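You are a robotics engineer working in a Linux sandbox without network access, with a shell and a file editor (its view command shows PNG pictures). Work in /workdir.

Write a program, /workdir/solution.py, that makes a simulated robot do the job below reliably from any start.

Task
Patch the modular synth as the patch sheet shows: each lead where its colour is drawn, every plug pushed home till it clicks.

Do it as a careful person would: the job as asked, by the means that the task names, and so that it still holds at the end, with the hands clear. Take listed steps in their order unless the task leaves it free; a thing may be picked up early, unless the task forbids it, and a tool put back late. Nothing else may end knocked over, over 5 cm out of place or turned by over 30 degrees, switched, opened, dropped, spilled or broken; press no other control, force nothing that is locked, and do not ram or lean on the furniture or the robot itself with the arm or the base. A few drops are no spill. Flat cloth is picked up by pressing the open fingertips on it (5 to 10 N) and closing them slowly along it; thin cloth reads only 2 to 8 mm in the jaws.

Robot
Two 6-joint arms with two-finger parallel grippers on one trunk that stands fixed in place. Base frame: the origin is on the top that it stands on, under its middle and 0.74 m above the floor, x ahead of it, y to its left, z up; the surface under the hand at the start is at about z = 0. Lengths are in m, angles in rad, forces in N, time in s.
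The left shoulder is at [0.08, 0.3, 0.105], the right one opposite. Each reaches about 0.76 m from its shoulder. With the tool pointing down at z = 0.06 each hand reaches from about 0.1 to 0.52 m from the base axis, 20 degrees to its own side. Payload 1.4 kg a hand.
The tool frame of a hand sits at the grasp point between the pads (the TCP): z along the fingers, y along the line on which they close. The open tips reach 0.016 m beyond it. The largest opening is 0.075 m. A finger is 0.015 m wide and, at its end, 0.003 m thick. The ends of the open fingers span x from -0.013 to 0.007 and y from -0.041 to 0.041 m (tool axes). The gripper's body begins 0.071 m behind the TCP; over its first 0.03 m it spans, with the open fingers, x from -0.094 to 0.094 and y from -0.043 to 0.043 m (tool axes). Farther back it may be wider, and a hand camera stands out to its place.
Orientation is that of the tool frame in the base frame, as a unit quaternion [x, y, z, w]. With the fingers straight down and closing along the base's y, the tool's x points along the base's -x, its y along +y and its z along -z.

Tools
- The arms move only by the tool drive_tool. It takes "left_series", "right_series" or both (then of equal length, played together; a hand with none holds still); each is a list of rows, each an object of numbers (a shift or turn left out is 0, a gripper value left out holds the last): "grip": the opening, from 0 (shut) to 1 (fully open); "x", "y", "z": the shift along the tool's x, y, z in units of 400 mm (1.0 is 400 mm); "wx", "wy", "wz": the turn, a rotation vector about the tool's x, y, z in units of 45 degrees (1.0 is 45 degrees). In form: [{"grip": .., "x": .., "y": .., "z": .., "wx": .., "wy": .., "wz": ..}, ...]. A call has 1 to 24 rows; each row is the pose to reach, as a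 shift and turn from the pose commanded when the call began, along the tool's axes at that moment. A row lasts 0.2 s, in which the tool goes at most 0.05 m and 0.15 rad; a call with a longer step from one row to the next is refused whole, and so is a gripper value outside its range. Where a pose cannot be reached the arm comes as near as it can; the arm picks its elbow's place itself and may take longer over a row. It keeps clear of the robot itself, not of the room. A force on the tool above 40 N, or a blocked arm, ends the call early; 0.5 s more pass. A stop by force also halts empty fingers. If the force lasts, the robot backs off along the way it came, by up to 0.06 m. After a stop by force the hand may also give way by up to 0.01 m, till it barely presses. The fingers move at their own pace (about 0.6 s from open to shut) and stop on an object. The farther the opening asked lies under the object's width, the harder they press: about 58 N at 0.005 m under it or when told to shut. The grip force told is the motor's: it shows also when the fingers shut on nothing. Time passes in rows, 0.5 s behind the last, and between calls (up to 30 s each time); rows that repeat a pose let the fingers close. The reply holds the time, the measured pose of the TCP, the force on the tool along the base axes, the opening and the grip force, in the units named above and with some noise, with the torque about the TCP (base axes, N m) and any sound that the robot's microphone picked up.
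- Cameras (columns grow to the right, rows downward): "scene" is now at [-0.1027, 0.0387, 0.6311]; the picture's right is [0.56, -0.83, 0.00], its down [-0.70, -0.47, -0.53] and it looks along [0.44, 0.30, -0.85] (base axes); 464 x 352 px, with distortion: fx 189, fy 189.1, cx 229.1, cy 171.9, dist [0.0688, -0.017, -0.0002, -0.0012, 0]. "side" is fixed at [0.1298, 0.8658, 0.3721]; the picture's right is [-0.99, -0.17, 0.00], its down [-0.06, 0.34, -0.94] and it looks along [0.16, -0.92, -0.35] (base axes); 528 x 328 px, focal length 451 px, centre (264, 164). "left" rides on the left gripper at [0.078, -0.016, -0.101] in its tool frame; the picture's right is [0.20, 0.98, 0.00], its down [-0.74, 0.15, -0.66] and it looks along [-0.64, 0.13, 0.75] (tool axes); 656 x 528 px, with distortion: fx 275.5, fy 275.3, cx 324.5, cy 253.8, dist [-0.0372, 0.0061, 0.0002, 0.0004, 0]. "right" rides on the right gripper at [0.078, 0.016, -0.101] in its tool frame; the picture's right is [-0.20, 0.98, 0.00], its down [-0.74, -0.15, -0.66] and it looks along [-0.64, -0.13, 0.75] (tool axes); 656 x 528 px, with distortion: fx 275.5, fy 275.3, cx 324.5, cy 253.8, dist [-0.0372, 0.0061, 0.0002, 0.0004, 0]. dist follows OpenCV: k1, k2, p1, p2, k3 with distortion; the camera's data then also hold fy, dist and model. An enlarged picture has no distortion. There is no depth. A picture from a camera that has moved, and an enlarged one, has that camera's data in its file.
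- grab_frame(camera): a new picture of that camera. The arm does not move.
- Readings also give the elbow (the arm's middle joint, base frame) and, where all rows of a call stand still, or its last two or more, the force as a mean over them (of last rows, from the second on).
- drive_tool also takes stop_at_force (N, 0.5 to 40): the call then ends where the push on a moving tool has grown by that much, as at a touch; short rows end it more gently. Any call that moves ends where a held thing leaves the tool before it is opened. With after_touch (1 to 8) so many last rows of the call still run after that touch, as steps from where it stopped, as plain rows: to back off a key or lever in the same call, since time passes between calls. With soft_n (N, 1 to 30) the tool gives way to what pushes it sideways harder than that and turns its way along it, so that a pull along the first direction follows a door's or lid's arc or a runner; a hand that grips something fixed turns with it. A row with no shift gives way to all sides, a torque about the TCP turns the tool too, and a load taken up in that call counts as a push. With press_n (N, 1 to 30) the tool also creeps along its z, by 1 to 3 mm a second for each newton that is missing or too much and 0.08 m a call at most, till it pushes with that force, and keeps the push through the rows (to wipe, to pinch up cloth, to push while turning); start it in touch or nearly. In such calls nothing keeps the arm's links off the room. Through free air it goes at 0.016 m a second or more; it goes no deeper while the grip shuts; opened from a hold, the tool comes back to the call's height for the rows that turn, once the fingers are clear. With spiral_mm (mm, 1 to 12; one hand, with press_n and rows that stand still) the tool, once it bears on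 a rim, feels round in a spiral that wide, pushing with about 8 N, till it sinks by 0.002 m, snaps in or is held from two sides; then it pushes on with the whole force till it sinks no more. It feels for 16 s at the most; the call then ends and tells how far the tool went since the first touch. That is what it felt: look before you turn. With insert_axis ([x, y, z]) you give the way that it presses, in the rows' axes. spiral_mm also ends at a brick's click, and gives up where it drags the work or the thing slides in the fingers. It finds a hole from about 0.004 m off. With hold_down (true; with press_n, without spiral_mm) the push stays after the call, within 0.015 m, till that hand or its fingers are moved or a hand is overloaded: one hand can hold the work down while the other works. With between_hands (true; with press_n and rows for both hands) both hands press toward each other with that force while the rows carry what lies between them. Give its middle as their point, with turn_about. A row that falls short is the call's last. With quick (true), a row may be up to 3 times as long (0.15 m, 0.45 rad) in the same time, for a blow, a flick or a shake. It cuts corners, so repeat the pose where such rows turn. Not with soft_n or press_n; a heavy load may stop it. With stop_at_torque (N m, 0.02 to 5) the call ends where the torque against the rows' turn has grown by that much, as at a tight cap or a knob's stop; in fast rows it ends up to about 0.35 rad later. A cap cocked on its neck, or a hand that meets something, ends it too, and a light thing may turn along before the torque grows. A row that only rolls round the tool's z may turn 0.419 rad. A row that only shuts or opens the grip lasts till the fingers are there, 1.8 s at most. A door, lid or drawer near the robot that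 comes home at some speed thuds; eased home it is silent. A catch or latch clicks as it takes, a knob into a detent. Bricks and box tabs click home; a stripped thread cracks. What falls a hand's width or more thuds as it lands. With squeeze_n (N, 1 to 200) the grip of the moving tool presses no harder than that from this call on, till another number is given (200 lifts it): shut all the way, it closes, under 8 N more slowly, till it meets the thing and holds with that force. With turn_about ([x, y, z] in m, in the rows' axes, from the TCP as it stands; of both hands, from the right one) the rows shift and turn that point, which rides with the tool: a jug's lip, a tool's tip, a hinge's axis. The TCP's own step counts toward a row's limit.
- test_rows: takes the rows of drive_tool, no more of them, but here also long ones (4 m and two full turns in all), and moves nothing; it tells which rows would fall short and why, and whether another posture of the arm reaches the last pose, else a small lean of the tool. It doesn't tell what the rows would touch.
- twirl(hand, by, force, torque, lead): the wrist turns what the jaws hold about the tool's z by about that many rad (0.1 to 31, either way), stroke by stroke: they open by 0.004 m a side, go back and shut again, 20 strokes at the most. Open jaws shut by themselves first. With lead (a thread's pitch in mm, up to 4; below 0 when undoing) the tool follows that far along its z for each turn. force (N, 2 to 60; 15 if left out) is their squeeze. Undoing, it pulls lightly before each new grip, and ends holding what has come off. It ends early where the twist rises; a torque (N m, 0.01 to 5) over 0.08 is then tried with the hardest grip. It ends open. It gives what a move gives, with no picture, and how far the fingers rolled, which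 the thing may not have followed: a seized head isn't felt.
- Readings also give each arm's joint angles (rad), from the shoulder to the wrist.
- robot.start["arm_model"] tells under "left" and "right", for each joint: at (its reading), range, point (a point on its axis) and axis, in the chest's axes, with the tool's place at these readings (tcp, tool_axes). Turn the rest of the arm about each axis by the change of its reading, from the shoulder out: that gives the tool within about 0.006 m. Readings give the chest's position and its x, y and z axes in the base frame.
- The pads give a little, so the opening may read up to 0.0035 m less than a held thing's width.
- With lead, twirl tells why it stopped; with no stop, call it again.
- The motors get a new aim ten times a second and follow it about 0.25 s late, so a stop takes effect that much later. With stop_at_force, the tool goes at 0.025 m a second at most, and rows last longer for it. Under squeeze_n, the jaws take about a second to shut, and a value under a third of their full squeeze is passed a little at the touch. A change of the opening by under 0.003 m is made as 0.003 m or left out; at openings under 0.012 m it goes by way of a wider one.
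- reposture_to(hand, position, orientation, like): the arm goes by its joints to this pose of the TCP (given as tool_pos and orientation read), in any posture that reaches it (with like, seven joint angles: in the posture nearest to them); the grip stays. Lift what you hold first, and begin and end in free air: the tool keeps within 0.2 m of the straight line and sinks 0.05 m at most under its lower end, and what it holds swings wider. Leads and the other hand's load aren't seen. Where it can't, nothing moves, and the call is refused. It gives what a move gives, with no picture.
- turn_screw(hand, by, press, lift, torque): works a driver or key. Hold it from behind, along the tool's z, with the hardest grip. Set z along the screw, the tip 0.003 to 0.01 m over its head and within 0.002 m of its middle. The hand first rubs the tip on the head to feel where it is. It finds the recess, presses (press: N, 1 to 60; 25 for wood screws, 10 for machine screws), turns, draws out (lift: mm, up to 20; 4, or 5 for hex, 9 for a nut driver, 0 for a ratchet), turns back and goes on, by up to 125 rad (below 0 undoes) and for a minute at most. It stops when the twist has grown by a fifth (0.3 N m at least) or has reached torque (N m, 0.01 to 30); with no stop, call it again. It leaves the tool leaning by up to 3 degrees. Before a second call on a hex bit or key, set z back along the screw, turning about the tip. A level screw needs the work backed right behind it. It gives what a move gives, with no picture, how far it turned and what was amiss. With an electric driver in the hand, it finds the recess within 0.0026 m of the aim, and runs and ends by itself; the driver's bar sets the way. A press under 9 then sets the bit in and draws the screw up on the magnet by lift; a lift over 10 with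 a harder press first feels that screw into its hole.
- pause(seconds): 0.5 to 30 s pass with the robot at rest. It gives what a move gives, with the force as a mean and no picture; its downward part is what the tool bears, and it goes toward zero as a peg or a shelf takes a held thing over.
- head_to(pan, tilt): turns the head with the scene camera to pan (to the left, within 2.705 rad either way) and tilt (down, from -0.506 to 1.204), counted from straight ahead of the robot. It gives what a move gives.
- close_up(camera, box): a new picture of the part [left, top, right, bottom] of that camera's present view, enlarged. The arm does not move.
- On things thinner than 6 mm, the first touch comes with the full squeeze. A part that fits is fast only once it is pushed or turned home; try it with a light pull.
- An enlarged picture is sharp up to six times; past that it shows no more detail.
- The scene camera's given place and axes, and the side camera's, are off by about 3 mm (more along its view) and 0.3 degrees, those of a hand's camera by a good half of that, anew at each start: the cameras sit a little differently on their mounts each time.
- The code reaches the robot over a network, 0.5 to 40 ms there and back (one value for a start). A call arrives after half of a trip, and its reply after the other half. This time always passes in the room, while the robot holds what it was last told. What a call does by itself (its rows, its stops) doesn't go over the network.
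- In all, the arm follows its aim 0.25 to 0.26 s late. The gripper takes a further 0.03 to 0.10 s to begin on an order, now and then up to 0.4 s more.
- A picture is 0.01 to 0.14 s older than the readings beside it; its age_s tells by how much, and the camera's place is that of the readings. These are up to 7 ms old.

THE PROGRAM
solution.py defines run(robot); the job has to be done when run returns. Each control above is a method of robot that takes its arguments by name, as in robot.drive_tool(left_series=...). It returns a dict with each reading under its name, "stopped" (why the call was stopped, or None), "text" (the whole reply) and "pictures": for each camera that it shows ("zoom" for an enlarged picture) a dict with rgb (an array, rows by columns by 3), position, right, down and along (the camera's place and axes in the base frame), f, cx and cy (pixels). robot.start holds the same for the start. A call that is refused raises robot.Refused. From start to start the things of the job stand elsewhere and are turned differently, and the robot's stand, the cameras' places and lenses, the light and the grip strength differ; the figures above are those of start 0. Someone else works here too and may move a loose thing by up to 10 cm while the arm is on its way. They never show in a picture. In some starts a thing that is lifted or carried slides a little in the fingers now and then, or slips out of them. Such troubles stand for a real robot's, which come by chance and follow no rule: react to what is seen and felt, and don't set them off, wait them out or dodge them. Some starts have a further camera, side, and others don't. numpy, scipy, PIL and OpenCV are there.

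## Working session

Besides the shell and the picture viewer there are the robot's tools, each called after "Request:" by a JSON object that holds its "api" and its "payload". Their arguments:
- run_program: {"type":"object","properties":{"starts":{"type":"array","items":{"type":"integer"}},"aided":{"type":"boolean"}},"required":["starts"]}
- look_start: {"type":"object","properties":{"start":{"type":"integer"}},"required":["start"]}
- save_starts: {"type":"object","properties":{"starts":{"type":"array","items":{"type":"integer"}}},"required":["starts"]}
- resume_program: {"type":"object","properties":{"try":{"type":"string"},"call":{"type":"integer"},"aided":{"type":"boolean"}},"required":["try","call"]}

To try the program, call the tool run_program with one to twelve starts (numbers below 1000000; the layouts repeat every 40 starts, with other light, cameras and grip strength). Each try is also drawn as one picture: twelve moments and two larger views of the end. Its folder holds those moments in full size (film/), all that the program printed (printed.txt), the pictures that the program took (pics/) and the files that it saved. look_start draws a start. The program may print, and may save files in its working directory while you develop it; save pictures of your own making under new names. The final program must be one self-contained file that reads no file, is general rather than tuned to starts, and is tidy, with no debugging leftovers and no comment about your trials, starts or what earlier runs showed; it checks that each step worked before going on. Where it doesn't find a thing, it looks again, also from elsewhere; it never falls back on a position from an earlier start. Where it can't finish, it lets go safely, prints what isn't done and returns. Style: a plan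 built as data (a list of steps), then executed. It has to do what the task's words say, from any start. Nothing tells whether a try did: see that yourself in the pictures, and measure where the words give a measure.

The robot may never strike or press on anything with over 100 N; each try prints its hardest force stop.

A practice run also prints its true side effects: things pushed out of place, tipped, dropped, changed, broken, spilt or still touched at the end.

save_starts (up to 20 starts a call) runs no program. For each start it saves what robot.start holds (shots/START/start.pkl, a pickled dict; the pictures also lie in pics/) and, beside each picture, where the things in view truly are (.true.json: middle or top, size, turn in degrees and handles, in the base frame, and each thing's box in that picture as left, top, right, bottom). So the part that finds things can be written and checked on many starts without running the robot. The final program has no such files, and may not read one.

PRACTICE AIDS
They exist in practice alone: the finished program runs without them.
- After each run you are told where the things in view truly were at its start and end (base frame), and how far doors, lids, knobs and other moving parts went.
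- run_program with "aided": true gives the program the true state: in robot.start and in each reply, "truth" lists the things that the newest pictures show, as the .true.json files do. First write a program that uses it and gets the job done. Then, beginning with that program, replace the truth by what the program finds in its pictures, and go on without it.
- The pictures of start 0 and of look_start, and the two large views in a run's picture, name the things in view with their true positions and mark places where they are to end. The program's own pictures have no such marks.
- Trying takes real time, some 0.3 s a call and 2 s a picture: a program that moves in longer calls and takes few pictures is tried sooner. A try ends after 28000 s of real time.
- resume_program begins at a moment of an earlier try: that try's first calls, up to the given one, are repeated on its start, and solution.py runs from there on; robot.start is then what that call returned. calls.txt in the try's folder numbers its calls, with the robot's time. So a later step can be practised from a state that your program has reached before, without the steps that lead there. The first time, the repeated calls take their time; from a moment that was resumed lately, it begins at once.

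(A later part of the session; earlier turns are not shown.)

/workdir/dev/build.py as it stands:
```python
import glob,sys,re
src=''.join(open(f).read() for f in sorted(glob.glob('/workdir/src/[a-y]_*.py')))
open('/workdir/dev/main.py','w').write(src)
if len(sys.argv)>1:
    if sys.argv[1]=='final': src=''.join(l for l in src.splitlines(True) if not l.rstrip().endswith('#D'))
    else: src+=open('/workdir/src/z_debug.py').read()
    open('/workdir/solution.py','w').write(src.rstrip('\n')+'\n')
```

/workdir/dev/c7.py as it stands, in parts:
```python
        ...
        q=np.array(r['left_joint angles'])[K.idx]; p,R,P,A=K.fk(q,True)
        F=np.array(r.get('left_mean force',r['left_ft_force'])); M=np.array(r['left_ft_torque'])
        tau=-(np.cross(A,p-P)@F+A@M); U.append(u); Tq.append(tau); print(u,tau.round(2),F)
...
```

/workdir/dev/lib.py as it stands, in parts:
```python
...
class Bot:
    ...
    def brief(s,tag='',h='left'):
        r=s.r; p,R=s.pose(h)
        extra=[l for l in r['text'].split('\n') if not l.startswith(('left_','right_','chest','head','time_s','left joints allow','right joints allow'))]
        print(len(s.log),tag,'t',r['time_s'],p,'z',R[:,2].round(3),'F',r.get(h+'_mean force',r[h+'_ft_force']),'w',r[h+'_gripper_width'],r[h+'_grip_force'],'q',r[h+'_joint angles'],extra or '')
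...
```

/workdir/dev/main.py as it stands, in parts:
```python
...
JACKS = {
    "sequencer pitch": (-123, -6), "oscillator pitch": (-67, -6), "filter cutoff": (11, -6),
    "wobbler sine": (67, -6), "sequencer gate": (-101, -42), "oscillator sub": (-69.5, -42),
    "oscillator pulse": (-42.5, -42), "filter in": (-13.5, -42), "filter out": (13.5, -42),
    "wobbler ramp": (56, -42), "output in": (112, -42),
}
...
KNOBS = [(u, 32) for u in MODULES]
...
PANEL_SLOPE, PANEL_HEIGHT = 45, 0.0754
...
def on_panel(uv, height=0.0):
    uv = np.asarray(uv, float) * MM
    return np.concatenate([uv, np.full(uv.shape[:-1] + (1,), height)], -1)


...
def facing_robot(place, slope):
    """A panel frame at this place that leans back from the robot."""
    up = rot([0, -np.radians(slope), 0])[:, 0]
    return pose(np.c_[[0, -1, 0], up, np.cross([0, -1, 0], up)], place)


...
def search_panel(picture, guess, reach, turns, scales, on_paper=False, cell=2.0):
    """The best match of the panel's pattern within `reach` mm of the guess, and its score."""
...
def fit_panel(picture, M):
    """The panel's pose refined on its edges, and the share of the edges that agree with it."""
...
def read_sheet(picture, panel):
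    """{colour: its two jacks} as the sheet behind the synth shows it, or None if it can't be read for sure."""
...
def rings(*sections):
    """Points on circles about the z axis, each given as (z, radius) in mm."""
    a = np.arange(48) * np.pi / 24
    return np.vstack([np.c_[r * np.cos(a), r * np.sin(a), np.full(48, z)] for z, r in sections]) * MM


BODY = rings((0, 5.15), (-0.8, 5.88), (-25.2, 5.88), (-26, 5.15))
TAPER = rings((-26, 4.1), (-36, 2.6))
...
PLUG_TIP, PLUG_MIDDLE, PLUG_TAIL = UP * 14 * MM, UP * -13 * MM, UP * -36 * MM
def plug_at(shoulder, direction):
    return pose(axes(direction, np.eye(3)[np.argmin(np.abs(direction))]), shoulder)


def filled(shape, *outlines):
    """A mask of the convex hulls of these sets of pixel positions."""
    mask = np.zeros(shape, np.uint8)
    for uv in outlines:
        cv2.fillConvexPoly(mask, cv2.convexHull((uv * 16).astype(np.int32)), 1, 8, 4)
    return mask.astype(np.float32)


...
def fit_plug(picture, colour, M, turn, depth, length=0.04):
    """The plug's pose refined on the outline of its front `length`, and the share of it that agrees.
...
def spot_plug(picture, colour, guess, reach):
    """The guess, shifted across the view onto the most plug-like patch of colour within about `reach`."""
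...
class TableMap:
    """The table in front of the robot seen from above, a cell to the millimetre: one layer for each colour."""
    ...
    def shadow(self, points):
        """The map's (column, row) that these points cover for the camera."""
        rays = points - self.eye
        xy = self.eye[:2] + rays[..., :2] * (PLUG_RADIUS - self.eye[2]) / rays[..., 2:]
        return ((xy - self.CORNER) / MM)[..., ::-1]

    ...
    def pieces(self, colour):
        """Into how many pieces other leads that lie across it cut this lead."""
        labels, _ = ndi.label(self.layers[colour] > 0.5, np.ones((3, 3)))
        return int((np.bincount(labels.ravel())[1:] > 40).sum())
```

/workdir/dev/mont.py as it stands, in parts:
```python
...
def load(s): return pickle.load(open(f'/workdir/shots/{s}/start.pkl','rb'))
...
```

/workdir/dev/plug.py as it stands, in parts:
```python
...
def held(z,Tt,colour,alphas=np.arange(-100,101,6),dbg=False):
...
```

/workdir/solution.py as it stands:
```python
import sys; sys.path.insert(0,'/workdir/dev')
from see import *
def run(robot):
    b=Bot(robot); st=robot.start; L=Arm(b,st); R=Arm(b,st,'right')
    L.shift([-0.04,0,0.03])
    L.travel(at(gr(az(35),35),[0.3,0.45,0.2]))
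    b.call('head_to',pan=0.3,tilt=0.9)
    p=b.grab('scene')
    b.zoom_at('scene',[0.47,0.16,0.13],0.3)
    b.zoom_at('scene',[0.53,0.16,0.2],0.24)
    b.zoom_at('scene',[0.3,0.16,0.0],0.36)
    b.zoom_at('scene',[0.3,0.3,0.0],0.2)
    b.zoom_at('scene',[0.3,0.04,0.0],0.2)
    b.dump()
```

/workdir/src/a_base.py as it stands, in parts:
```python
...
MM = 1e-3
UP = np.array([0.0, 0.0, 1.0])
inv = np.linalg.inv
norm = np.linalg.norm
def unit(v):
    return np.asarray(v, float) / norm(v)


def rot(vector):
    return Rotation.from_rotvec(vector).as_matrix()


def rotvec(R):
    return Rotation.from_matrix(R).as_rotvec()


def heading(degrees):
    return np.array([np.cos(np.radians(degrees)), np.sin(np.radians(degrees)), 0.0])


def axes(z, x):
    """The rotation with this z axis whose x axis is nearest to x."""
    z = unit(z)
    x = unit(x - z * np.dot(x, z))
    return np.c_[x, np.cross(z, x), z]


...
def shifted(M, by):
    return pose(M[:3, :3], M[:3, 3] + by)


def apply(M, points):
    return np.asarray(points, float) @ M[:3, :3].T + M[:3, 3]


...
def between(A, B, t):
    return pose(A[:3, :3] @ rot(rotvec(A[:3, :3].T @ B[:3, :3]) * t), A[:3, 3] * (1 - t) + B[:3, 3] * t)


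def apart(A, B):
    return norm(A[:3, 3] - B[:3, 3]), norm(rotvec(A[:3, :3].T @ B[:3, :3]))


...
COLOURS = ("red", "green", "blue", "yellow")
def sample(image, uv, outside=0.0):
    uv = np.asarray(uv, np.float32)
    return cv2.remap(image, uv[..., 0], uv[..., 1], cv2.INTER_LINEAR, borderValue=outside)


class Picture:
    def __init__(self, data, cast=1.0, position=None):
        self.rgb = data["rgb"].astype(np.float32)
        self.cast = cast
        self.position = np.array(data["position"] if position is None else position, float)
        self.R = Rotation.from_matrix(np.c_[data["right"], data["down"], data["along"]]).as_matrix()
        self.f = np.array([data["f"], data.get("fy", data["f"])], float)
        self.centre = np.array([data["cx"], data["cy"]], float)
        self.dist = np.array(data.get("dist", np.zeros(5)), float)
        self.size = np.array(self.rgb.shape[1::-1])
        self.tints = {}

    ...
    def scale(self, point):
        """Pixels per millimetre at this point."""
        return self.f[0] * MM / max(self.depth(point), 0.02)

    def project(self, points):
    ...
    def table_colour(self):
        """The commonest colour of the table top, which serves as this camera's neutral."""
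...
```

```bash
cd /workdir/src; python3 - <<'E'
s=open('a_base.py').read()
s=s.replace('''def rot(vector):
    return Rotation.from_rotvec(vector).as_matrix()
''','''def rot(vector):
    return cv2.Rodrigues(np.asarray(vector, float))[0]
''')
s=s.replace('''    def __init__(self, data, cast=1.0, position=None):''','''    def __init__(self, data, cast=1.0, error=0.0):''')
s=s.replace('''np.array(data["position"] if position is None else position, float)''','''np.array(data["position"], float) - error''')
open('a_base.py','w').write(s)
E
cat > e_arm.py <<'E'
# ---------------------------------------------------------------- the arms

JOINTS = [0, 1, 3, 4, 5, 6]
FRICTION_LAG = np.array([8, 13, 18, 22, 14, 13]) * 1e-3
FULL_OPENING = 0.075
GRASP = np.array([0.002, 0, 0.012])
FINGERTIP = 0.0175


class Setback(Exception):
    """A step didn't work; the text tells what was seen or felt."""


class Arm:
    """One arm with its camera. Its joints trail their aim by a lag that is learned and allowed for."""

    def __init__(self, job, name):
        self.job, self.name = job, name
        self.side = 1 if name == "left" else -1
        start = job.reply
        model, chest = start["arm_model"][name], np.array(start["chest position"])
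        self.zero = np.array(model["at"])[JOINTS]
        self.limits = np.array(model["range"])[JOINTS].T
        self.pivots = np.array(model["point"])[JOINTS] + chest
        self.axes = np.array([unit(model["axis"][j]) for j in JOINTS])
        self.home = pose(Rotation.from_matrix(np.array(model["tool_axes"]).T).as_matrix(), model["tcp"] + chest)
        self.mount = np.array([0.0777, -0.016 * self.side, -0.1006])
        self.first_view = Picture(start["pictures"][name])
        self.first_pose = self.pose()
        self.camera_error = self.first_view.position - apply(self.first_pose, self.mount)
        self.cast = self.first_view.table_colour()
        self.lag = np.c_[np.zeros(6), FRICTION_LAG]
        self.doubt = np.tile(np.diag([0.0, 0.005 ** 2]), (6, 1, 1))
        self.lose_aim()

    def pose(self):
        reply = self.job.reply
        return pose(Rotation.from_quat(reply[self.name + "_orientation"]).as_matrix(), reply[self.name + "_tool_pos"])

    def opening(self):
        return self.job.reply[self.name + "_gripper_width"]

    def joints(self):
        return self.solve(self.pose(), np.array(self.job.reply[self.name + "_joint angles"])[JOINTS])[0]

    def forward(self, q, with_axes=False):
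        M, pivots, axes_ = np.eye(4), [], []
        for pivot, axis, angle in zip(self.pivots, self.axes, q - self.zero):
            pivots.append(apply(M, pivot))
            axes_.append(M[:3, :3] @ axis)
            M = M @ pose(rot(axis * angle), pivot, pivot)
        return (M @ self.home, np.array(pivots), np.array(axes_)) if with_axes else M @ self.home

    def solve(self, M, q):
        """Joint angles near q for the pose M, and how far they keep from their limits (below 0: out of reach)."""
        for _ in range(30):
            now, pivots, axes_ = self.forward(q, True)
            error = np.r_[M[:3, 3] - now[:3, 3], 0.2 * rotvec(M[:3, :3] @ now[:3, :3].T)]
            if norm(error) < 2e-5:
                break
            J = np.r_[np.cross(axes_, now[:3, 3] - pivots).T, 0.2 * axes_.T]
            dq = J.T @ np.linalg.solve(J @ J.T + 1e-5 * np.eye(6), error)
            q = q + dq * min(1, 0.4 / abs(dq).max())
        q = np.r_[q[:5], (q[5] + np.pi) % (2 * np.pi) - np.pi]
        return q, min((q - self.limits[0]).min(), (self.limits[1] - q).min()) if norm(error) < 1e-3 else -1.0

    def reach(self, M):
        return max((self.solve(M, self.zero + change) for change in (0, np.array([0, -0.5, 0.7, -1.5, 0, 0]))),
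                   key=lambda solution: solution[1])

    def lose_aim(self):
        """The robot has taken the measured pose as its new aim, or may have."""
        self.aim = self.joints()
        self.lag[:, 0] = 0
        self.doubt[:, 0, :] = self.doubt[:, :, 0] = 0
        self.doubt[:, 0, 0] = 0.02 ** 2

    def drive(self, rows, **options):
        reply = self.job.call("drive_tool", **{self.name + "_series": rows}, **options)
        if reply["stopped"] or "press_n" in options or "out of reach" in reply["text"]:
            self.lose_aim()
        return reply

    def follow(self, path, in_touch=False):
        """Go through these joint angles."""
        first = q = self.joints()
        lead = np.clip((self.aim - q - self.lag[:, 0]) / self.lag[:, 1], -1, 1)
        poses = [self.forward(self.aim)]
        for next_q in path:
            lead, q = np.clip(lead + 10 * (next_q - q) / self.lag[:, 1], -1, 1), next_q
            aim = q + self.lag[:, 0] + lead * self.lag[:, 1]
            A, B = poses[-1], self.forward(aim)
            distance, angle = apart(A, B)
            n = int(max(distance / 0.045, angle / 0.13)) + 1
            poses += [between(A, B, (i + 1) / n) for i in range(n)]
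        poses += poses[-1:]
        self.aim = aim
        for i in range(0, len(poses) - 1, 24):
            steps = [inv(poses[i]) @ M for M in poses[i + 1:i + 25]]
            rows = [dict(zip(("x", "y", "z", "wx", "wy", "wz"),
                             np.r_[M[:3, 3] / 0.4, rotvec(M[:3, :3]) / (np.pi / 4)].tolist())) for M in steps]
            reply = self.drive(rows)
            if reply["stopped"]:
                raise Setback(f"the {self.name} arm was stopped: {reply['stopped']}")
        self.job.trace(self, q)  #D
        if not in_touch and self.aim is aim:
            self.learn_lag(lead, norm(q - first))

    def learn_lag(self, lead, travelled):
        """A Kalman step on each joint's offset and friction lag, from where the joint came to rest."""
        self.doubt += np.diag([0.006, 0.003]) ** 2 * min(travelled + 0.1, 1)
        for j, seen in enumerate(self.aim - self.joints()):
            if abs(lead[j]) == 1:
                h = np.array([1, lead[j]])
                gain = self.doubt[j] @ h / (h @ self.doubt[j] @ h + 0.004 ** 2)
                self.lag[j] += gain * (seen - h @ self.lag[j])
                self.doubt[j] -= np.outer(gain, h @ self.doubt[j])
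        self.lag[:, 1] = np.clip(self.lag[:, 1], 0.5 * FRICTION_LAG, 2 * FRICTION_LAG)

    def move(self, target, step=0.015, in_touch=False):
        """Go to this pose on a straight line."""
        now, path = self.pose(), [self.joints()]
        distance, angle = apart(now, target)
        n = int(max(distance / step, angle / 0.09)) + 1
        for i in range(n):
            q, margin = self.solve(between(now, target, (i + 1) / n), path[-1])
            if margin <= -1:
                raise Setback(f"a pose is out of the {self.name} arm's reach")
            path.append(np.clip(q, self.limits[0] + 0.04, self.limits[1] - 0.04))
        self.follow(path[1:], in_touch)

    def shift(self, by, **options):
        self.move(shifted(self.pose(), by), **options)

    def travel(self, target, anchor=None):
        """Go to this pose by the joints, bowing the way as far as it takes to keep clear and a lead slack."""
        first, (last, margin) = self.joints(), self.reach(target)
        if margin < 0:
            raise Setback(f"a pose is out of the {self.name} arm's reach")
        distance, angle = apart(self.pose(), target)
        n = int(max(distance / 0.03, angle / 0.1, abs(last - first).max() / 0.11)) + 2
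        t = np.linspace(0, 1, n + 1)[:, None]
        routes = []
        for bow in BOWS:
            path = first + (last - first) * t + np.sin(np.pi * t) * np.r_[0, bow, 0, 0]
            path[1:] = np.clip(path[1:], self.limits[0] + 0.05, self.limits[1] - 0.05)
            poses = [self.forward(q) for q in path]
            room = np.array([min(self.job.clearance(self, M, self.opening()),
                                 1 if anchor is None else LEAD_REACH + 0.03 - norm(M[:3, 3] - anchor)) for M in poses])
            wanted = np.minimum(0.03, np.minimum(room[0] + 0.04 * t[:, 0], room[-1] + 0.04 * (1 - t[:, 0])) - 0.002)
            routes.append(((room - wanted).min(), path))
            if routes[-1][0] >= 0:
                break
        self.job.note("route", self.name, len(routes), round(max(r[0] for r in routes), 3))  #D
        self.follow(max(routes, key=lambda route: route[0])[1][1:])

    def grip(self, opening):
        """Open or shut the fingers; tells where they came to rest."""
        self.drive([{"grip": opening / FULL_OPENING}] * 2)
        self.doubt[:, 0, 0] += 0.005 ** 2
        self.job.note("grip", self.name, opening, self.opening())  #D
        return self.opening()

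    def view(self):
        return Picture(self.job.robot.grab_frame(camera=self.name)["pictures"][self.name], self.cast, self.camera_error)

    def close_view(self, point, radius):
        point = apply(self.first_pose @ inv(self.pose()), point)
        return Picture(self.job.close_up(self.name, self.first_view, point, radius), self.cast, self.camera_error)

    def hull(self, opening):
        """Balls (x, y, z, radius) in the tool frame that cover the fingers, and balls for the rest of the hand."""
        half = opening / MM / 2
        fingers = [(x, side * (half + y), z, r) for side in (-1, 1) for x, y, z, r in (
            (0, 1, 12, 5), (-22, 3, -4, 7), (-41, 6, -21, 9), (-60, 9, -38, 10), (0, 4, -14, 8), (2, 14, -44, 14))]
        body = [(x, y, z, 16) for x, z in ((-74, -60), (-78, -86), (-38, -60), (10, -62)) for y in (-32, 0, 32)]
        body += [(0, 0, z, 40) for z in (-110, -150, -190)]
        body += [(85, -16 * self.side, -105, 18), (55, -11 * self.side, -85, 10)]
        return np.array(fingers) * MM, np.array(body) * MM


BOWS = sorted((np.array([a, b, c]) for a in (0, -0.15, -0.35, 0.15) for b in (0, -0.15, -0.35, 0.2)
               for c in (0, -0.3, 0.3)), key=norm)
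LEAD_REACH = 0.29


E
cat > f_job.py <<'E'
# ---------------------------------------------------------------- the job

CLUTTER = 0.015
PLUG_WIDTH, PIN_WIDTH = (0.008, 0.0118), (0.0008, 0.0045)
PICK_OPENING = 0.022
SKEWS = (-55, -60, -65, -51, 80, 90, 70, 62)
LEANS = (0, -12, 12, -24, 24, -34, 34)
FIRST_MEETING = plug_at([0.30, 0.07, 0.15], heading(-117))
SECOND_MEETING = plug_at([0.32, 0.08, 0.155], heading(-78))
PIN_HOLD, BODY_HOLD = UP * (FINGERTIP + 0.003), UP * (FINGERTIP + 0.010)


def holding(plug, side, skew):
    """The left tool's pose that holds this plug from `side`, the plug at `skew` degrees to the fingers.

    With a skew below 0 the plug points away from the hand's camera, with one above 0 toward it.
    """
    ahead, a = plug[:3, 2], np.radians(skew)
    side = unit(side - ahead * (side @ ahead)) * np.sign(skew)
    R = axes(ahead * np.cos(a) - side * np.sin(a), ahead * np.sin(a) + side * np.cos(a))
    return pose(R, apply(plug, UP * (-0.018 if skew < 0 else -0.014)), GRASP)


def leaning(plug, degrees):
    """Upward, turned about the plug's axis."""
    return rot(plug[:3, 2] * np.radians(degrees)) @ UP


def on_pin(plug, gap=0.0):
    """The right tool's pose that holds this plug by its pin, or waits `gap` before that."""
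    ahead = plug[:3, 2]
    return pose(axes(-ahead, np.cross(ahead, leaning(plug, 45))), apply(plug, UP * gap), PIN_HOLD)


def from_behind(plug, gap=0.0):
    """The left tool's pose that holds this plug along its fingers, or waits `gap` above and behind that."""
    return pose(axes(plug[:3, 2], -UP), apply(plug, UP * -0.6 * gap) + UP * gap, BODY_HOLD)


def resting(arm):
    outward = heading(35 if arm.side > 0 else 15)
    return pose(axes(0.7 * outward - 0.7 * UP, -UP), [0.3, 0.45, 0.2] if arm.side > 0 else [0.3, -0.24, 0.2])


class Job:
    def __init__(self, robot):
        self.robot, self.reply = robot, robot.start
        self.left, self.right = Arm(self, "left"), Arm(self, "right")
        self.scene = Picture(robot.start["pictures"]["scene"])
        self.cast = self.scene.table_colour()
        self.panel = None
        self.table = None
        self.patch = {}
        self.plugged = {}
        self.held = None
        self.skew = None
        self.misreading = {}

    def note(self, *args): pass  #D
    def trace(self, *args): pass  #D
    def call(self, control, **arguments):
        try:
            self.reply = getattr(self.robot, control)(**arguments)
        except self.robot.Refused as refusal:
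            raise Setback(f"{control} was refused: {refusal}") from refusal
        return self.reply

    def close_up(self, camera, view, point, radius):
        """An enlarged picture of what lies within `radius` of the point in this view of the camera."""
        half = view.size / 2 * min(1.0, 2 * radius / MM * view.scale(point) / view.size[0])
        centre = np.clip(view.project(point), half, view.size - half)
        box = np.round(np.r_[centre - half, centre + half]).astype(int).tolist()
        return self.robot.close_up(camera=camera, box=box)["pictures"]["zoom"]

    def scene_view(self, point, radius):
        return Picture(self.close_up("scene", self.scene, np.array(point), radius), self.cast)

    # ---- what is where

    def seated(self, jack):
        """The pose of a plug that is home in this jack."""
        return plug_at(apply(self.panel, on_panel(JACKS[jack])), -self.panel[:3, 2])

    def anchor(self, colour):
        """Where this lead's cable leaves a plug that is already home, if one is."""
        ends = [apply(self.seated(jack), PLUG_TAIL) for jack, c in self.plugged.items() if c == colour]
        return ends[0] if ends else None

    def clearance(self, arm, M, opening, over_table=True):
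        """How far the hand at M keeps from the table, the synth with its knobs and plugs, and the sheet."""
        fingers, body = arm.hull(opening)
        balls = np.vstack([fingers, body])
        points, radii = apply(M, balls[:, :3]), balls[:, 3]
        height = points[:, 2] - radii
        room = [height[len(fingers):].min() - CLUTTER, height.min() if over_table else 1]
        if self.panel is not None:
            u, v, h = apply(inv(self.panel), points).T
            back = (v - h) * np.sqrt(0.5)
            outside = np.c_[abs(u) - 0.152, np.max([h - 0.004, -0.046 - back, points[:, 2] - 0.128], 0)]
            synth = norm(np.maximum(outside, 0), axis=1) + np.minimum(outside.max(1), 0)
            sheet = 0.08 + 0.3 * points[:, 2] - back
            posts = [(uv, h, 0.010) for uv in KNOBS for h in (0.008,)]
            posts += [(JACKS[jack], h, 0.007) for jack in self.plugged for h in (0.008, 0.02, 0.032, 0.045)]
            gaps = [norm(np.c_[u, v, h] - on_panel(uv, z), axis=1) - r for uv, z, r in posts]
            room.append((np.min([synth, sheet] + gaps, 0) - radii).min())
        return min(room)

    def rest(self):
        for arm in (self.right, self.left):
            if apart(arm.pose(), resting(arm))[0] > 0.04:
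                arm.travel(resting(arm))

    def find_synth(self):
        for middle in ([0.45, 0.16, 0.12], [0.42, -0.05, 0.12], [0.42, 0.35, 0.12]):
            picture = self.scene_view(middle, 0.3)
            M, score = search_panel(picture, facing_robot([middle[0], middle[1], PANEL_HEIGHT], PANEL_SLOPE), 170,
                                    range(-12, 13, 3), (0.93, 1, 1.07))
            self.note("synth", round(score, 2), M[:3, 3])  #D
            if score > 0.4:
                M = fit_panel(picture, M)[0]
                ray = M[:3, 3] - picture.position
                place = picture.position + ray * (PANEL_HEIGHT - picture.position[2]) / ray[2]
                yaw = np.arctan2(M[0, 0], -M[1, 0])
                self.panel = pose(rot(UP * yaw) @ facing_robot(place, PANEL_SLOPE)[:3, :3], place)
                return picture
        raise Setback("the synth isn't in sight")

    def survey(self):
        """With both hands out of the way, find the synth and map the table."""
        self.rest()
        self.find_synth()
        self.table = TableMap([self.scene_view([0.3, y, 0], 0.23) for y in (0.0, 0.33)], self.panel,
                              [self.seated(jack) for jack in self.plugged])

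    def begin(self):
        self.left.shift([-0.04, 0, 0.03])
        self.rest()
        for pan, tilt in ((0.12, 0.9), (0.3, 0.75), (-0.05, 0.8)):
            self.call("head_to", pan=pan, tilt=tilt)
            self.scene = Picture(self.robot.grab_frame(camera="scene")["pictures"]["scene"])
            try:
                self.survey()
            except Setback:
                continue
            for radius in (0.3, 0.38):
                self.patch = read_sheet(self.scene_view(self.panel[:3, 3] + [0.1, 0, 0.13], radius), self.panel)
                if self.patch:
                    return
        raise Setback("the synth or its patch sheet can't be made out")

    def watch(self, arm, colour, guess, reach, turn=0.12):
        """The pose of the plug that should be near `guess`, as this arm's camera and readings have it."""
        for radius in (0.03 + 0.7 * reach, 0.04 + 1.4 * reach):
            picture = arm.close_view(apply(guess, PLUG_MIDDLE), radius)
            spotted, match = spot_plug(picture, colour, guess, reach)
            plug, share = fit_plug(picture, colour, spotted, turn, 0.004 + 0.3 * reach)
            self.note("watch", arm.name, round(match, 2), round(share, 2), (plug[:3, 3] - guess[:3, 3]) * 1000, np.degrees(np.cross(guess[:3, 2], plug[:3, 2])), "in tool", (inv(arm.pose()) @ plug)[:3, 3] * 1000, picture=picture, plug=plug)  #D
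            if match > 0.25 and share > 0.35:
                return plug
            reach *= 1.5
        raise Setback(f"the {arm.name} hand's camera doesn't show the {colour} plug where it should be")

    def holds(self, arm, widths):
        if not widths[0] < arm.opening() < widths[1]:
            raise Setback(f"the {arm.name} hand's opening reads {arm.opening() / MM:.1f} mm: it has no proper hold")

    # ---- picking a plug up

    def grasps(self, plug):
        """Ways to pick this plug up as (cost, skew, lean, offset to the side), the cheapest first."""
        others = sum(self.table.layers.values())
        others *= 1 - filled(others.shape, self.table.shadow(apply(plug, np.vstack([BODY, TAPER]) * [1.15, 1.15, 1])))
        others += 2 * cv2.erode(others, np.ones((6, 6)))
        across = np.cross(UP, plug[:3, 2])
        crowding = {}
        for offset in (0, -0.003, 0.003):
            spots = [apply(plug, UP * z) + across * (offset + side * (PICK_OPENING / 2 + d))
                     for side in (-1, 1) for d in (-0.001, 0.002, 0.005) for z in np.arange(-26, -5, 2) * MM]
            crowding[offset] = 2 * sample(others, self.table.shadow(np.array([spots]))).mean() + 30 * abs(offset)
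        offset = min(crowding, key=crowding.get)
        ways = []
        for rank, skew in enumerate(SKEWS):
            for lean in LEANS:
                M = holding(plug, leaning(plug, lean), skew)
                room = min(self.clearance(self.left, shifted(M, UP * z), PICK_OPENING, False) for z in (0, 0.025, 0.05))
                if room < 0.006:
                    continue
                q, margin = self.left.reach(M)
                margin = min(margin, self.left.solve(shifted(M, UP * 0.06), q)[1])
                if margin > 0.08:
                    cost = (crowding[offset] + 0.05 * (rank % 4) + (lean / 35) ** 2
                            + 60 * max(0, 0.022 - room) + 4 * max(0, 0.25 - margin))
                    ways.append((cost, skew, lean, offset))
        return sorted(ways)

    def pick_up(self, colour, attempt):
        self.survey()
        wanted = 2 - list(self.plugged.values()).count(colour)
        plugs = self.table.plugs(colour)[:wanted]
        ways = sorted(((way, plug) for plug in plugs for way in self.grasps(plug)[:1]), key=lambda item: item[0])
        self.note("plugs", colour, self.table.scores, [(p[:2, 3], np.degrees(np.arctan2(p[1, 2], p[0, 2])).round()) for p in plugs], [np.round(w, 3) for w, _ in ways], table=plugs)  #D
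        if not ways:
            raise Setback(f"no {colour} plug lies where it can be picked up")
        (_, self.skew, lean, offset), plug = ways[attempt % len(ways)]
        left = self.left

        def above(height):
            M = holding(plug, leaning(plug, lean), self.skew)
            return shifted(M, UP * height + np.cross(UP, plug[:3, 2]) * offset)

        left.grip(PICK_OPENING)
        left.travel(above(0.06))
        plug = self.watch(left, colour, plug, 0.025)
        left.move(above(0.018))
        plug = self.watch(left, colour, plug, 0.008)
        left.move(above(-0.001), step=0.007, in_touch=True)
        left.grip(0)
        self.held = inv(left.pose()) @ plug
        self.held[1, 3] = 0
        self.holds(left, PLUG_WIDTH)
        left.shift(UP * 0.07)
        self.holds(left, PLUG_WIDTH)

    # ---- changing hands

    def close_in(self, arm, colour, plug, aim, gaps, tolerance):
        """Steer the hand by its camera to aim(plug, gap) for each gap, and on till it is within the tolerance."""
        expected = plug[:3, 3]
        plug = self.watch(arm, colour, shifted(plug, self.misreading.get(arm.name, 0)), 0.035)
        for gap in gaps + (0.0,) * 3:
            arm.move(aim(plug, gap), step=0.01)
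            plug = self.watch(arm, colour, plug, 0.008)
            if gap == 0 and (abs(apply(inv(arm.pose()), aim(plug, 0)[:3, 3])) < tolerance).all():
                break
        self.misreading[arm.name] = plug[:3, 3] - expected
        return plug

    def hand_over(self, colour, attempt):
        left, right = self.left, self.right
        left.travel(holding(FIRST_MEETING, leaning(FIRST_MEETING, 45), self.skew), self.anchor(colour))
        self.holds(left, PLUG_WIDTH)
        plug = left.pose() @ self.held
        right.grip(0.018)
        right.travel(on_pin(shifted(plug, self.misreading.get("right", 0)), 0.05))
        plug = self.close_in(right, colour, plug, on_pin, (0.02,), np.array([2.5, 3.5, 2.5]) * MM)
        if right.grip(0) > PIN_WIDTH[1]:
            right.grip(0.018)
            right.shift(plug[:3, 2] * 0.004)
            right.grip(0)
        self.holds(right, PIN_WIDTH)
        self.held = inv(right.pose()) @ plug
        left.grip(0.03)
        left.shift(left.pose()[:3, 2] * -0.05 + UP * 0.015)

    def take_back(self, colour, attempt):
        left, right = self.left, self.right
        right.move(shifted(on_pin(SECOND_MEETING), self.misreading["right"]), step=0.02)
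        self.holds(right, PIN_WIDTH)
        plug = shifted(right.pose() @ self.held, -self.misreading["right"])
        left.travel(from_behind(shifted(SECOND_MEETING, self.misreading.get("left", 0)), 0.045))
        plug = self.close_in(left, colour, plug, from_behind, (0.015,), np.array([2.5, 3, 2.5]) * MM)
        self.held = inv(left.pose()) @ plug
        left.grip(0)
        self.holds(left, PLUG_WIDTH)
        right.grip(0.018)
        right.shift(plug[:3, 2] * 0.035)
        right.travel(resting(right))
        self.holds(left, PLUG_WIDTH)
        self.held = plug_at(self.held[:3, 3] * [1, 0, 1], self.held[:3, 2] * [1, 0, 1])

    # ---- pushing a plug home

    def sight_jack(self, colour, jack, panel, reach):
        """From the left camera: the panel's pose, and the pin's tip in its frame, counted from the jack."""
        picture = self.left.view()
        panel, score = search_panel(picture, panel, reach, (-6, -3, 0, 3, 6), (0.92, 1, 1.08))
        panel, share = fit_panel(picture, panel)
        self.note("panel", round(score, 2), round(share, 2), panel[:3, 3], panel[:3, 2])  #D
        if score < 0.25 or share < 0.1:
            raise Setback("the left hand's camera doesn't make out the panel")
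        tool = self.left.pose()
        spotted, match = spot_plug(picture, colour, tool @ self.held, 0.006)
        plug, share = fit_plug(picture, colour, spotted, 0.004, 0.0002, length=0.005)
        if match < 0.25:
            raise Setback("the plug isn't where it should be in the left hand")
        self.held = inv(tool) @ plug
        tip = apply(inv(panel) @ plug, PLUG_TIP) - on_panel(JACKS[jack])
        self.note("in hand", round(match, 2), round(share, 2), self.held[:3, 3] * 1000, self.held[:3, 2], "tip", tip * 1000, picture=picture, plug=plug, panel=panel)  #D
        return panel, tip

    def push_home(self, colour, jack):
        left, panel = self.left, self.panel

        def before(height):
            straight = axes(-panel[:3, 2], -panel[:3, 1]) @ axes(self.held[:3, 2], np.eye(3)[0]).T
            return pose(straight, apply(panel, on_panel(JACKS[jack], height)), apply(self.held, PLUG_TIP))

        left.travel(before(0.055), self.anchor(colour))
        self.holds(left, PLUG_WIDTH)
        panel, tip = self.sight_jack(colour, jack, panel, 130)
        for force in (25, 30, 30):
            for height in (0.02, 0.006, 0.006, 0.006):
                left.move(before(height), step=0.01)
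                panel, tip = self.sight_jack(colour, jack, panel, 20)
                if tip[2] < 0.011 and norm(tip[:2]) < 0.0015:
                    break
            reply = left.drive([{}] * 3, press_n=force, spiral_mm=5, insert_axis=self.held[:3, 2].tolist())
            self.note("spiral", [l for l in reply["text"].split("\n") if not l.startswith(("left_", "right_", "chest", "head", "time"))], reply["left_ft_force"])  #D
            self.holds(left, PLUG_WIDTH)
            panel, tip = self.sight_jack(colour, jack, panel, 20)
            if "snap" in reply["text"] and tip[2] < -0.008:
                self.plugged[jack] = colour
                left.grip(0.019)
                left.shift(panel[:3, 2] * 0.05 + UP * 0.01)
                return
            left.shift(panel[:3, 2] * (0.012 - tip[2]), in_touch=True)
        raise Setback(f"the plug didn't click into {jack}")

    def let_go(self):
        """Lay down whatever a hand holds, and open both."""
        for arm in (self.right, self.left):
            arm.grip(0.03)

    def plug_in(self, colour, jack):
        for attempt in range(1):
            try:
                self.pick_up(colour, attempt)
                self.hand_over(colour, attempt)
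                self.take_back(colour, attempt)
                self.push_home(colour, jack)
                return
            except Setback as setback:
                print(f"{colour} into {jack}: {setback}")
                raise


def make_plan(job):
    """The (colour, jack) steps: leads that lie on top first, but never a jack before one right below it."""
    def blocks(upper, lower):
        return any(abs(JACKS[a][0] - JACKS[b][0]) < 20 and JACKS[a][1] > JACKS[b][1]
                   for a in job.patch[upper] for b in job.patch[lower])

    waiting = sorted(job.patch, key=lambda c: (job.table.pieces(c), max(JACKS[jack][1] for jack in job.patch[c])))
    plan = []
    while waiting:
        colour = next((c for c in waiting if not any(blocks(c, other) for other in waiting if other != c)), waiting[0])
        waiting.remove(colour)
        by_distance = sorted(job.patch[colour], key=lambda jack: norm(job.seated(jack)[:3, 3] - FIRST_MEETING[:3, 3]))
        plan += [(colour, jack) for jack in by_distance]
    return plan


def run(robot):
    job = Job(robot)
    job.begin()
    plan = make_plan(job)
    job.note("plan", plan)  #D
    for colour, jack in plan:
        job.plug_in(colour, jack)
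    job.rest()
E
cat > z_debug.py <<'E'


import os, traceback, pickle
np.set_printoptions(precision=3, suppress=True, linewidth=200)
_log = open("trace.txt", "a", buffering=1)
_n = [0, 0]


def _fmt(a):
    if isinstance(a, np.ndarray):
        return str(a.round(1) if abs(a).max() > 1.5 else a.round(3))
    return str(a).replace("np.float64", "").replace("array", "")


def _note(self, *args, picture=None, plug=None, panel=None, table=None):
    tag = ""
    if picture is not None or table is not None:
        _n[0] += 1
        tag = f"<{_n[0]:03d}>"
        os.makedirs("dbg", exist_ok=True)
        if picture is not None:
            im = picture.rgb.astype(np.uint8).copy()
            if plug is not None:
                for part in (BODY, TAPER, rings((0, 1.75), (13, 1.75), (14, 0.6))):
                    cv2.polylines(im, [(cv2.convexHull(picture.project(apply(plug, part)).astype(np.float32)) * 16).astype(np.int32)], True, (255, 0, 255), 1, cv2.LINE_AA, 4)
            if panel is not None:
                for uv in picture.project(apply(panel, on_panel(list(JACKS.values())))):
                    cv2.circle(im, tuple((uv * 16).astype(int).tolist()), 24, (0, 255, 255), -1, cv2.LINE_AA, 4)
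        else:
            tm = self.table
            im = sum(tm.layers[c][..., None] * np.array(col) for c, col in zip(COLOURS, ((255, 0, 0), (0, 255, 0), (60, 100, 255), (255, 255, 0))))
            im = np.clip(im + (1 - tm.open[..., None]) * 50, 0, 255).astype(np.uint8)
            for P in table:
                a, b = tm.shadow(apply(P, [PLUG_TAIL, PLUG_TIP])).astype(int)
                cv2.arrowedLine(im, tuple(a.tolist()), tuple(b.tolist()), (255, 255, 255), 1)
            im = im[::-1, ::-1].copy()
        cv2.imwrite(f"dbg/{_n[0]:03d}.jpg", im[:, :, ::-1])
    print(f"[{_n[1]}] {self.reply['time_s']}", tag, *[_fmt(a) for a in args], file=_log)


def _trace(self, arm, q):
    r = self.reply
    extra = [l for l in r["text"].split("\n") if not l.startswith(("left_", "right_", "chest", "head", "time_s", "left joints allow", "right joints allow"))]
    _note(self, "  ", arm.name, arm.pose()[:3, 3], "err", ((arm.pose()[:3, 3] - arm.forward(q)[:3, 3]) * 1000).round(1).tolist(), "F", r[arm.name + "_ft_force"], "w", arm.opening(), *extra)


class _Counted:
    def __init__(self, robot):
        self._robot = robot

    def __getattr__(self, name):
        f = getattr(self._robot, name)
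        if name in ("start", "Refused"):
            return f

        def g(**k):
            _n[1] += 1
            return f(**k)
        return g


Job.note, Job.trace = _note, _trace
_run = run


def run(robot):
    try:
        _run(_Counted(robot))
    except Exception:
        print(traceback.format_exc()[-600:])
E
cd ../dev; python3 build.py; cat > k6.py <<'E'
from main import *; from mont import load
np.set_printoptions(precision=3,suppress=True,linewidth=160)
job=Job(type('R',(),dict(start=load(0)))); L,R=job.left,job.right
print(leaning(FIRST_MEETING,45), unit(UP-np.cross(UP,heading(-117))))
job.plugged={j:'red' for j in JACKS}
for y in (0.09,0.22):
  job.panel=facing_robot([0.417,y,PANEL_HEIGHT],45)
  for a in SKEWS:
    M=holding(FIRST_MEETING,leaning(FIRST_MEETING,45),a); print(a,round(L.reach(M)[1],2),round(job.clearance(L,M,0.011),3),apply(M,L.mount),round(L.reach(shifted(M,M[:3,2]*-0.05+UP*0.015))[1],2))
  for P in (FIRST_MEETING,SECOND_MEETING):
    print('R',[(round(R.reach(on_pin(shifted(P,o),g))[1],2),round(job.clearance(R,on_pin(P,g),0.018),3)) for g in (0,0.05) for o in (np.zeros(3),np.array([-0.013,0.004,0.022]))])
  print('L',[(round(L.reach(from_behind(SECOND_MEETING,g))[1],2),round(job.clearance(L,from_behind(SECOND_MEETING,g),0.03),3)) for g in (0,0.045)])
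print(L.reach(resting(L)),R.reach(resting(R)))
E
python3 k6.py | sed 's/np.float64//g'
```

```text
[-0.63   0.321  0.707] [-0.63   0.321  0.707]
-55 0.55 0.063 [0.325 0.22  0.173] 0.41
-60 0.6 0.075 [0.316 0.219 0.181] 0.51
-65 0.66 0.075 [0.307 0.217 0.188] 0.6
-51 0.5 0.053 [0.332 0.22  0.167] 0.31
80 0.47 0.074 [0.213 0.068 0.249] 0.5
90 0.36 0.074 [0.211 0.046 0.241] 0.33
70 0.57 0.069 [0.219 0.091 0.254] 0.66
62 0.65 0.058 [0.225 0.108 0.257] 0.78
R [((0.41), (0.067)), ((0.43), (0.067)), ((0.24), (0.068)), ((0.27), (0.068))]
R [((0.31), (0.019)), ((0.34), (0.019)), ((0.18), (0.031)), ((0.21), (0.031))]
L [((0.3), (0.037)), ((0.19), (0.076))]
-55 0.55 0.064 [0.325 0.22  0.173] 0.41
-60 0.6 0.076 [0.316 0.219 0.181] 0.51
-65 0.66 0.077 [0.307 0.217 0.188] 0.6
-51 0.5 0.054 [0.332 0.22  0.167] 0.31
80 0.47 0.076 [0.213 0.068 0.249] 0.5
90 0.36 0.076 [0.211 0.046 0.241] 0.33
70 0.57 0.069 [0.219 0.091 0.254] 0.66
62 0.65 0.058 [0.225 0.108 0.257] 0.78
R [((0.41), (0.068)), ((0.43), (0.068)), ((0.24), (0.068)), ((0.27), (0.068))]
R [((0.31), (0.071)), ((0.34), (0.071)), ((0.18), (0.073)), ((0.21), (0.073))]
L [((0.3), (0.037)), ((0.19), (0.067))]
(array([-0.536, -0.473,  2.04 ,  0.79 ,  1.624,  0.053]), (0.7454653517670985)) (array([ 0.236, -0.608,  2.099,  0.865,  1.552, -0.019]), (0.6711849941862804))
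```

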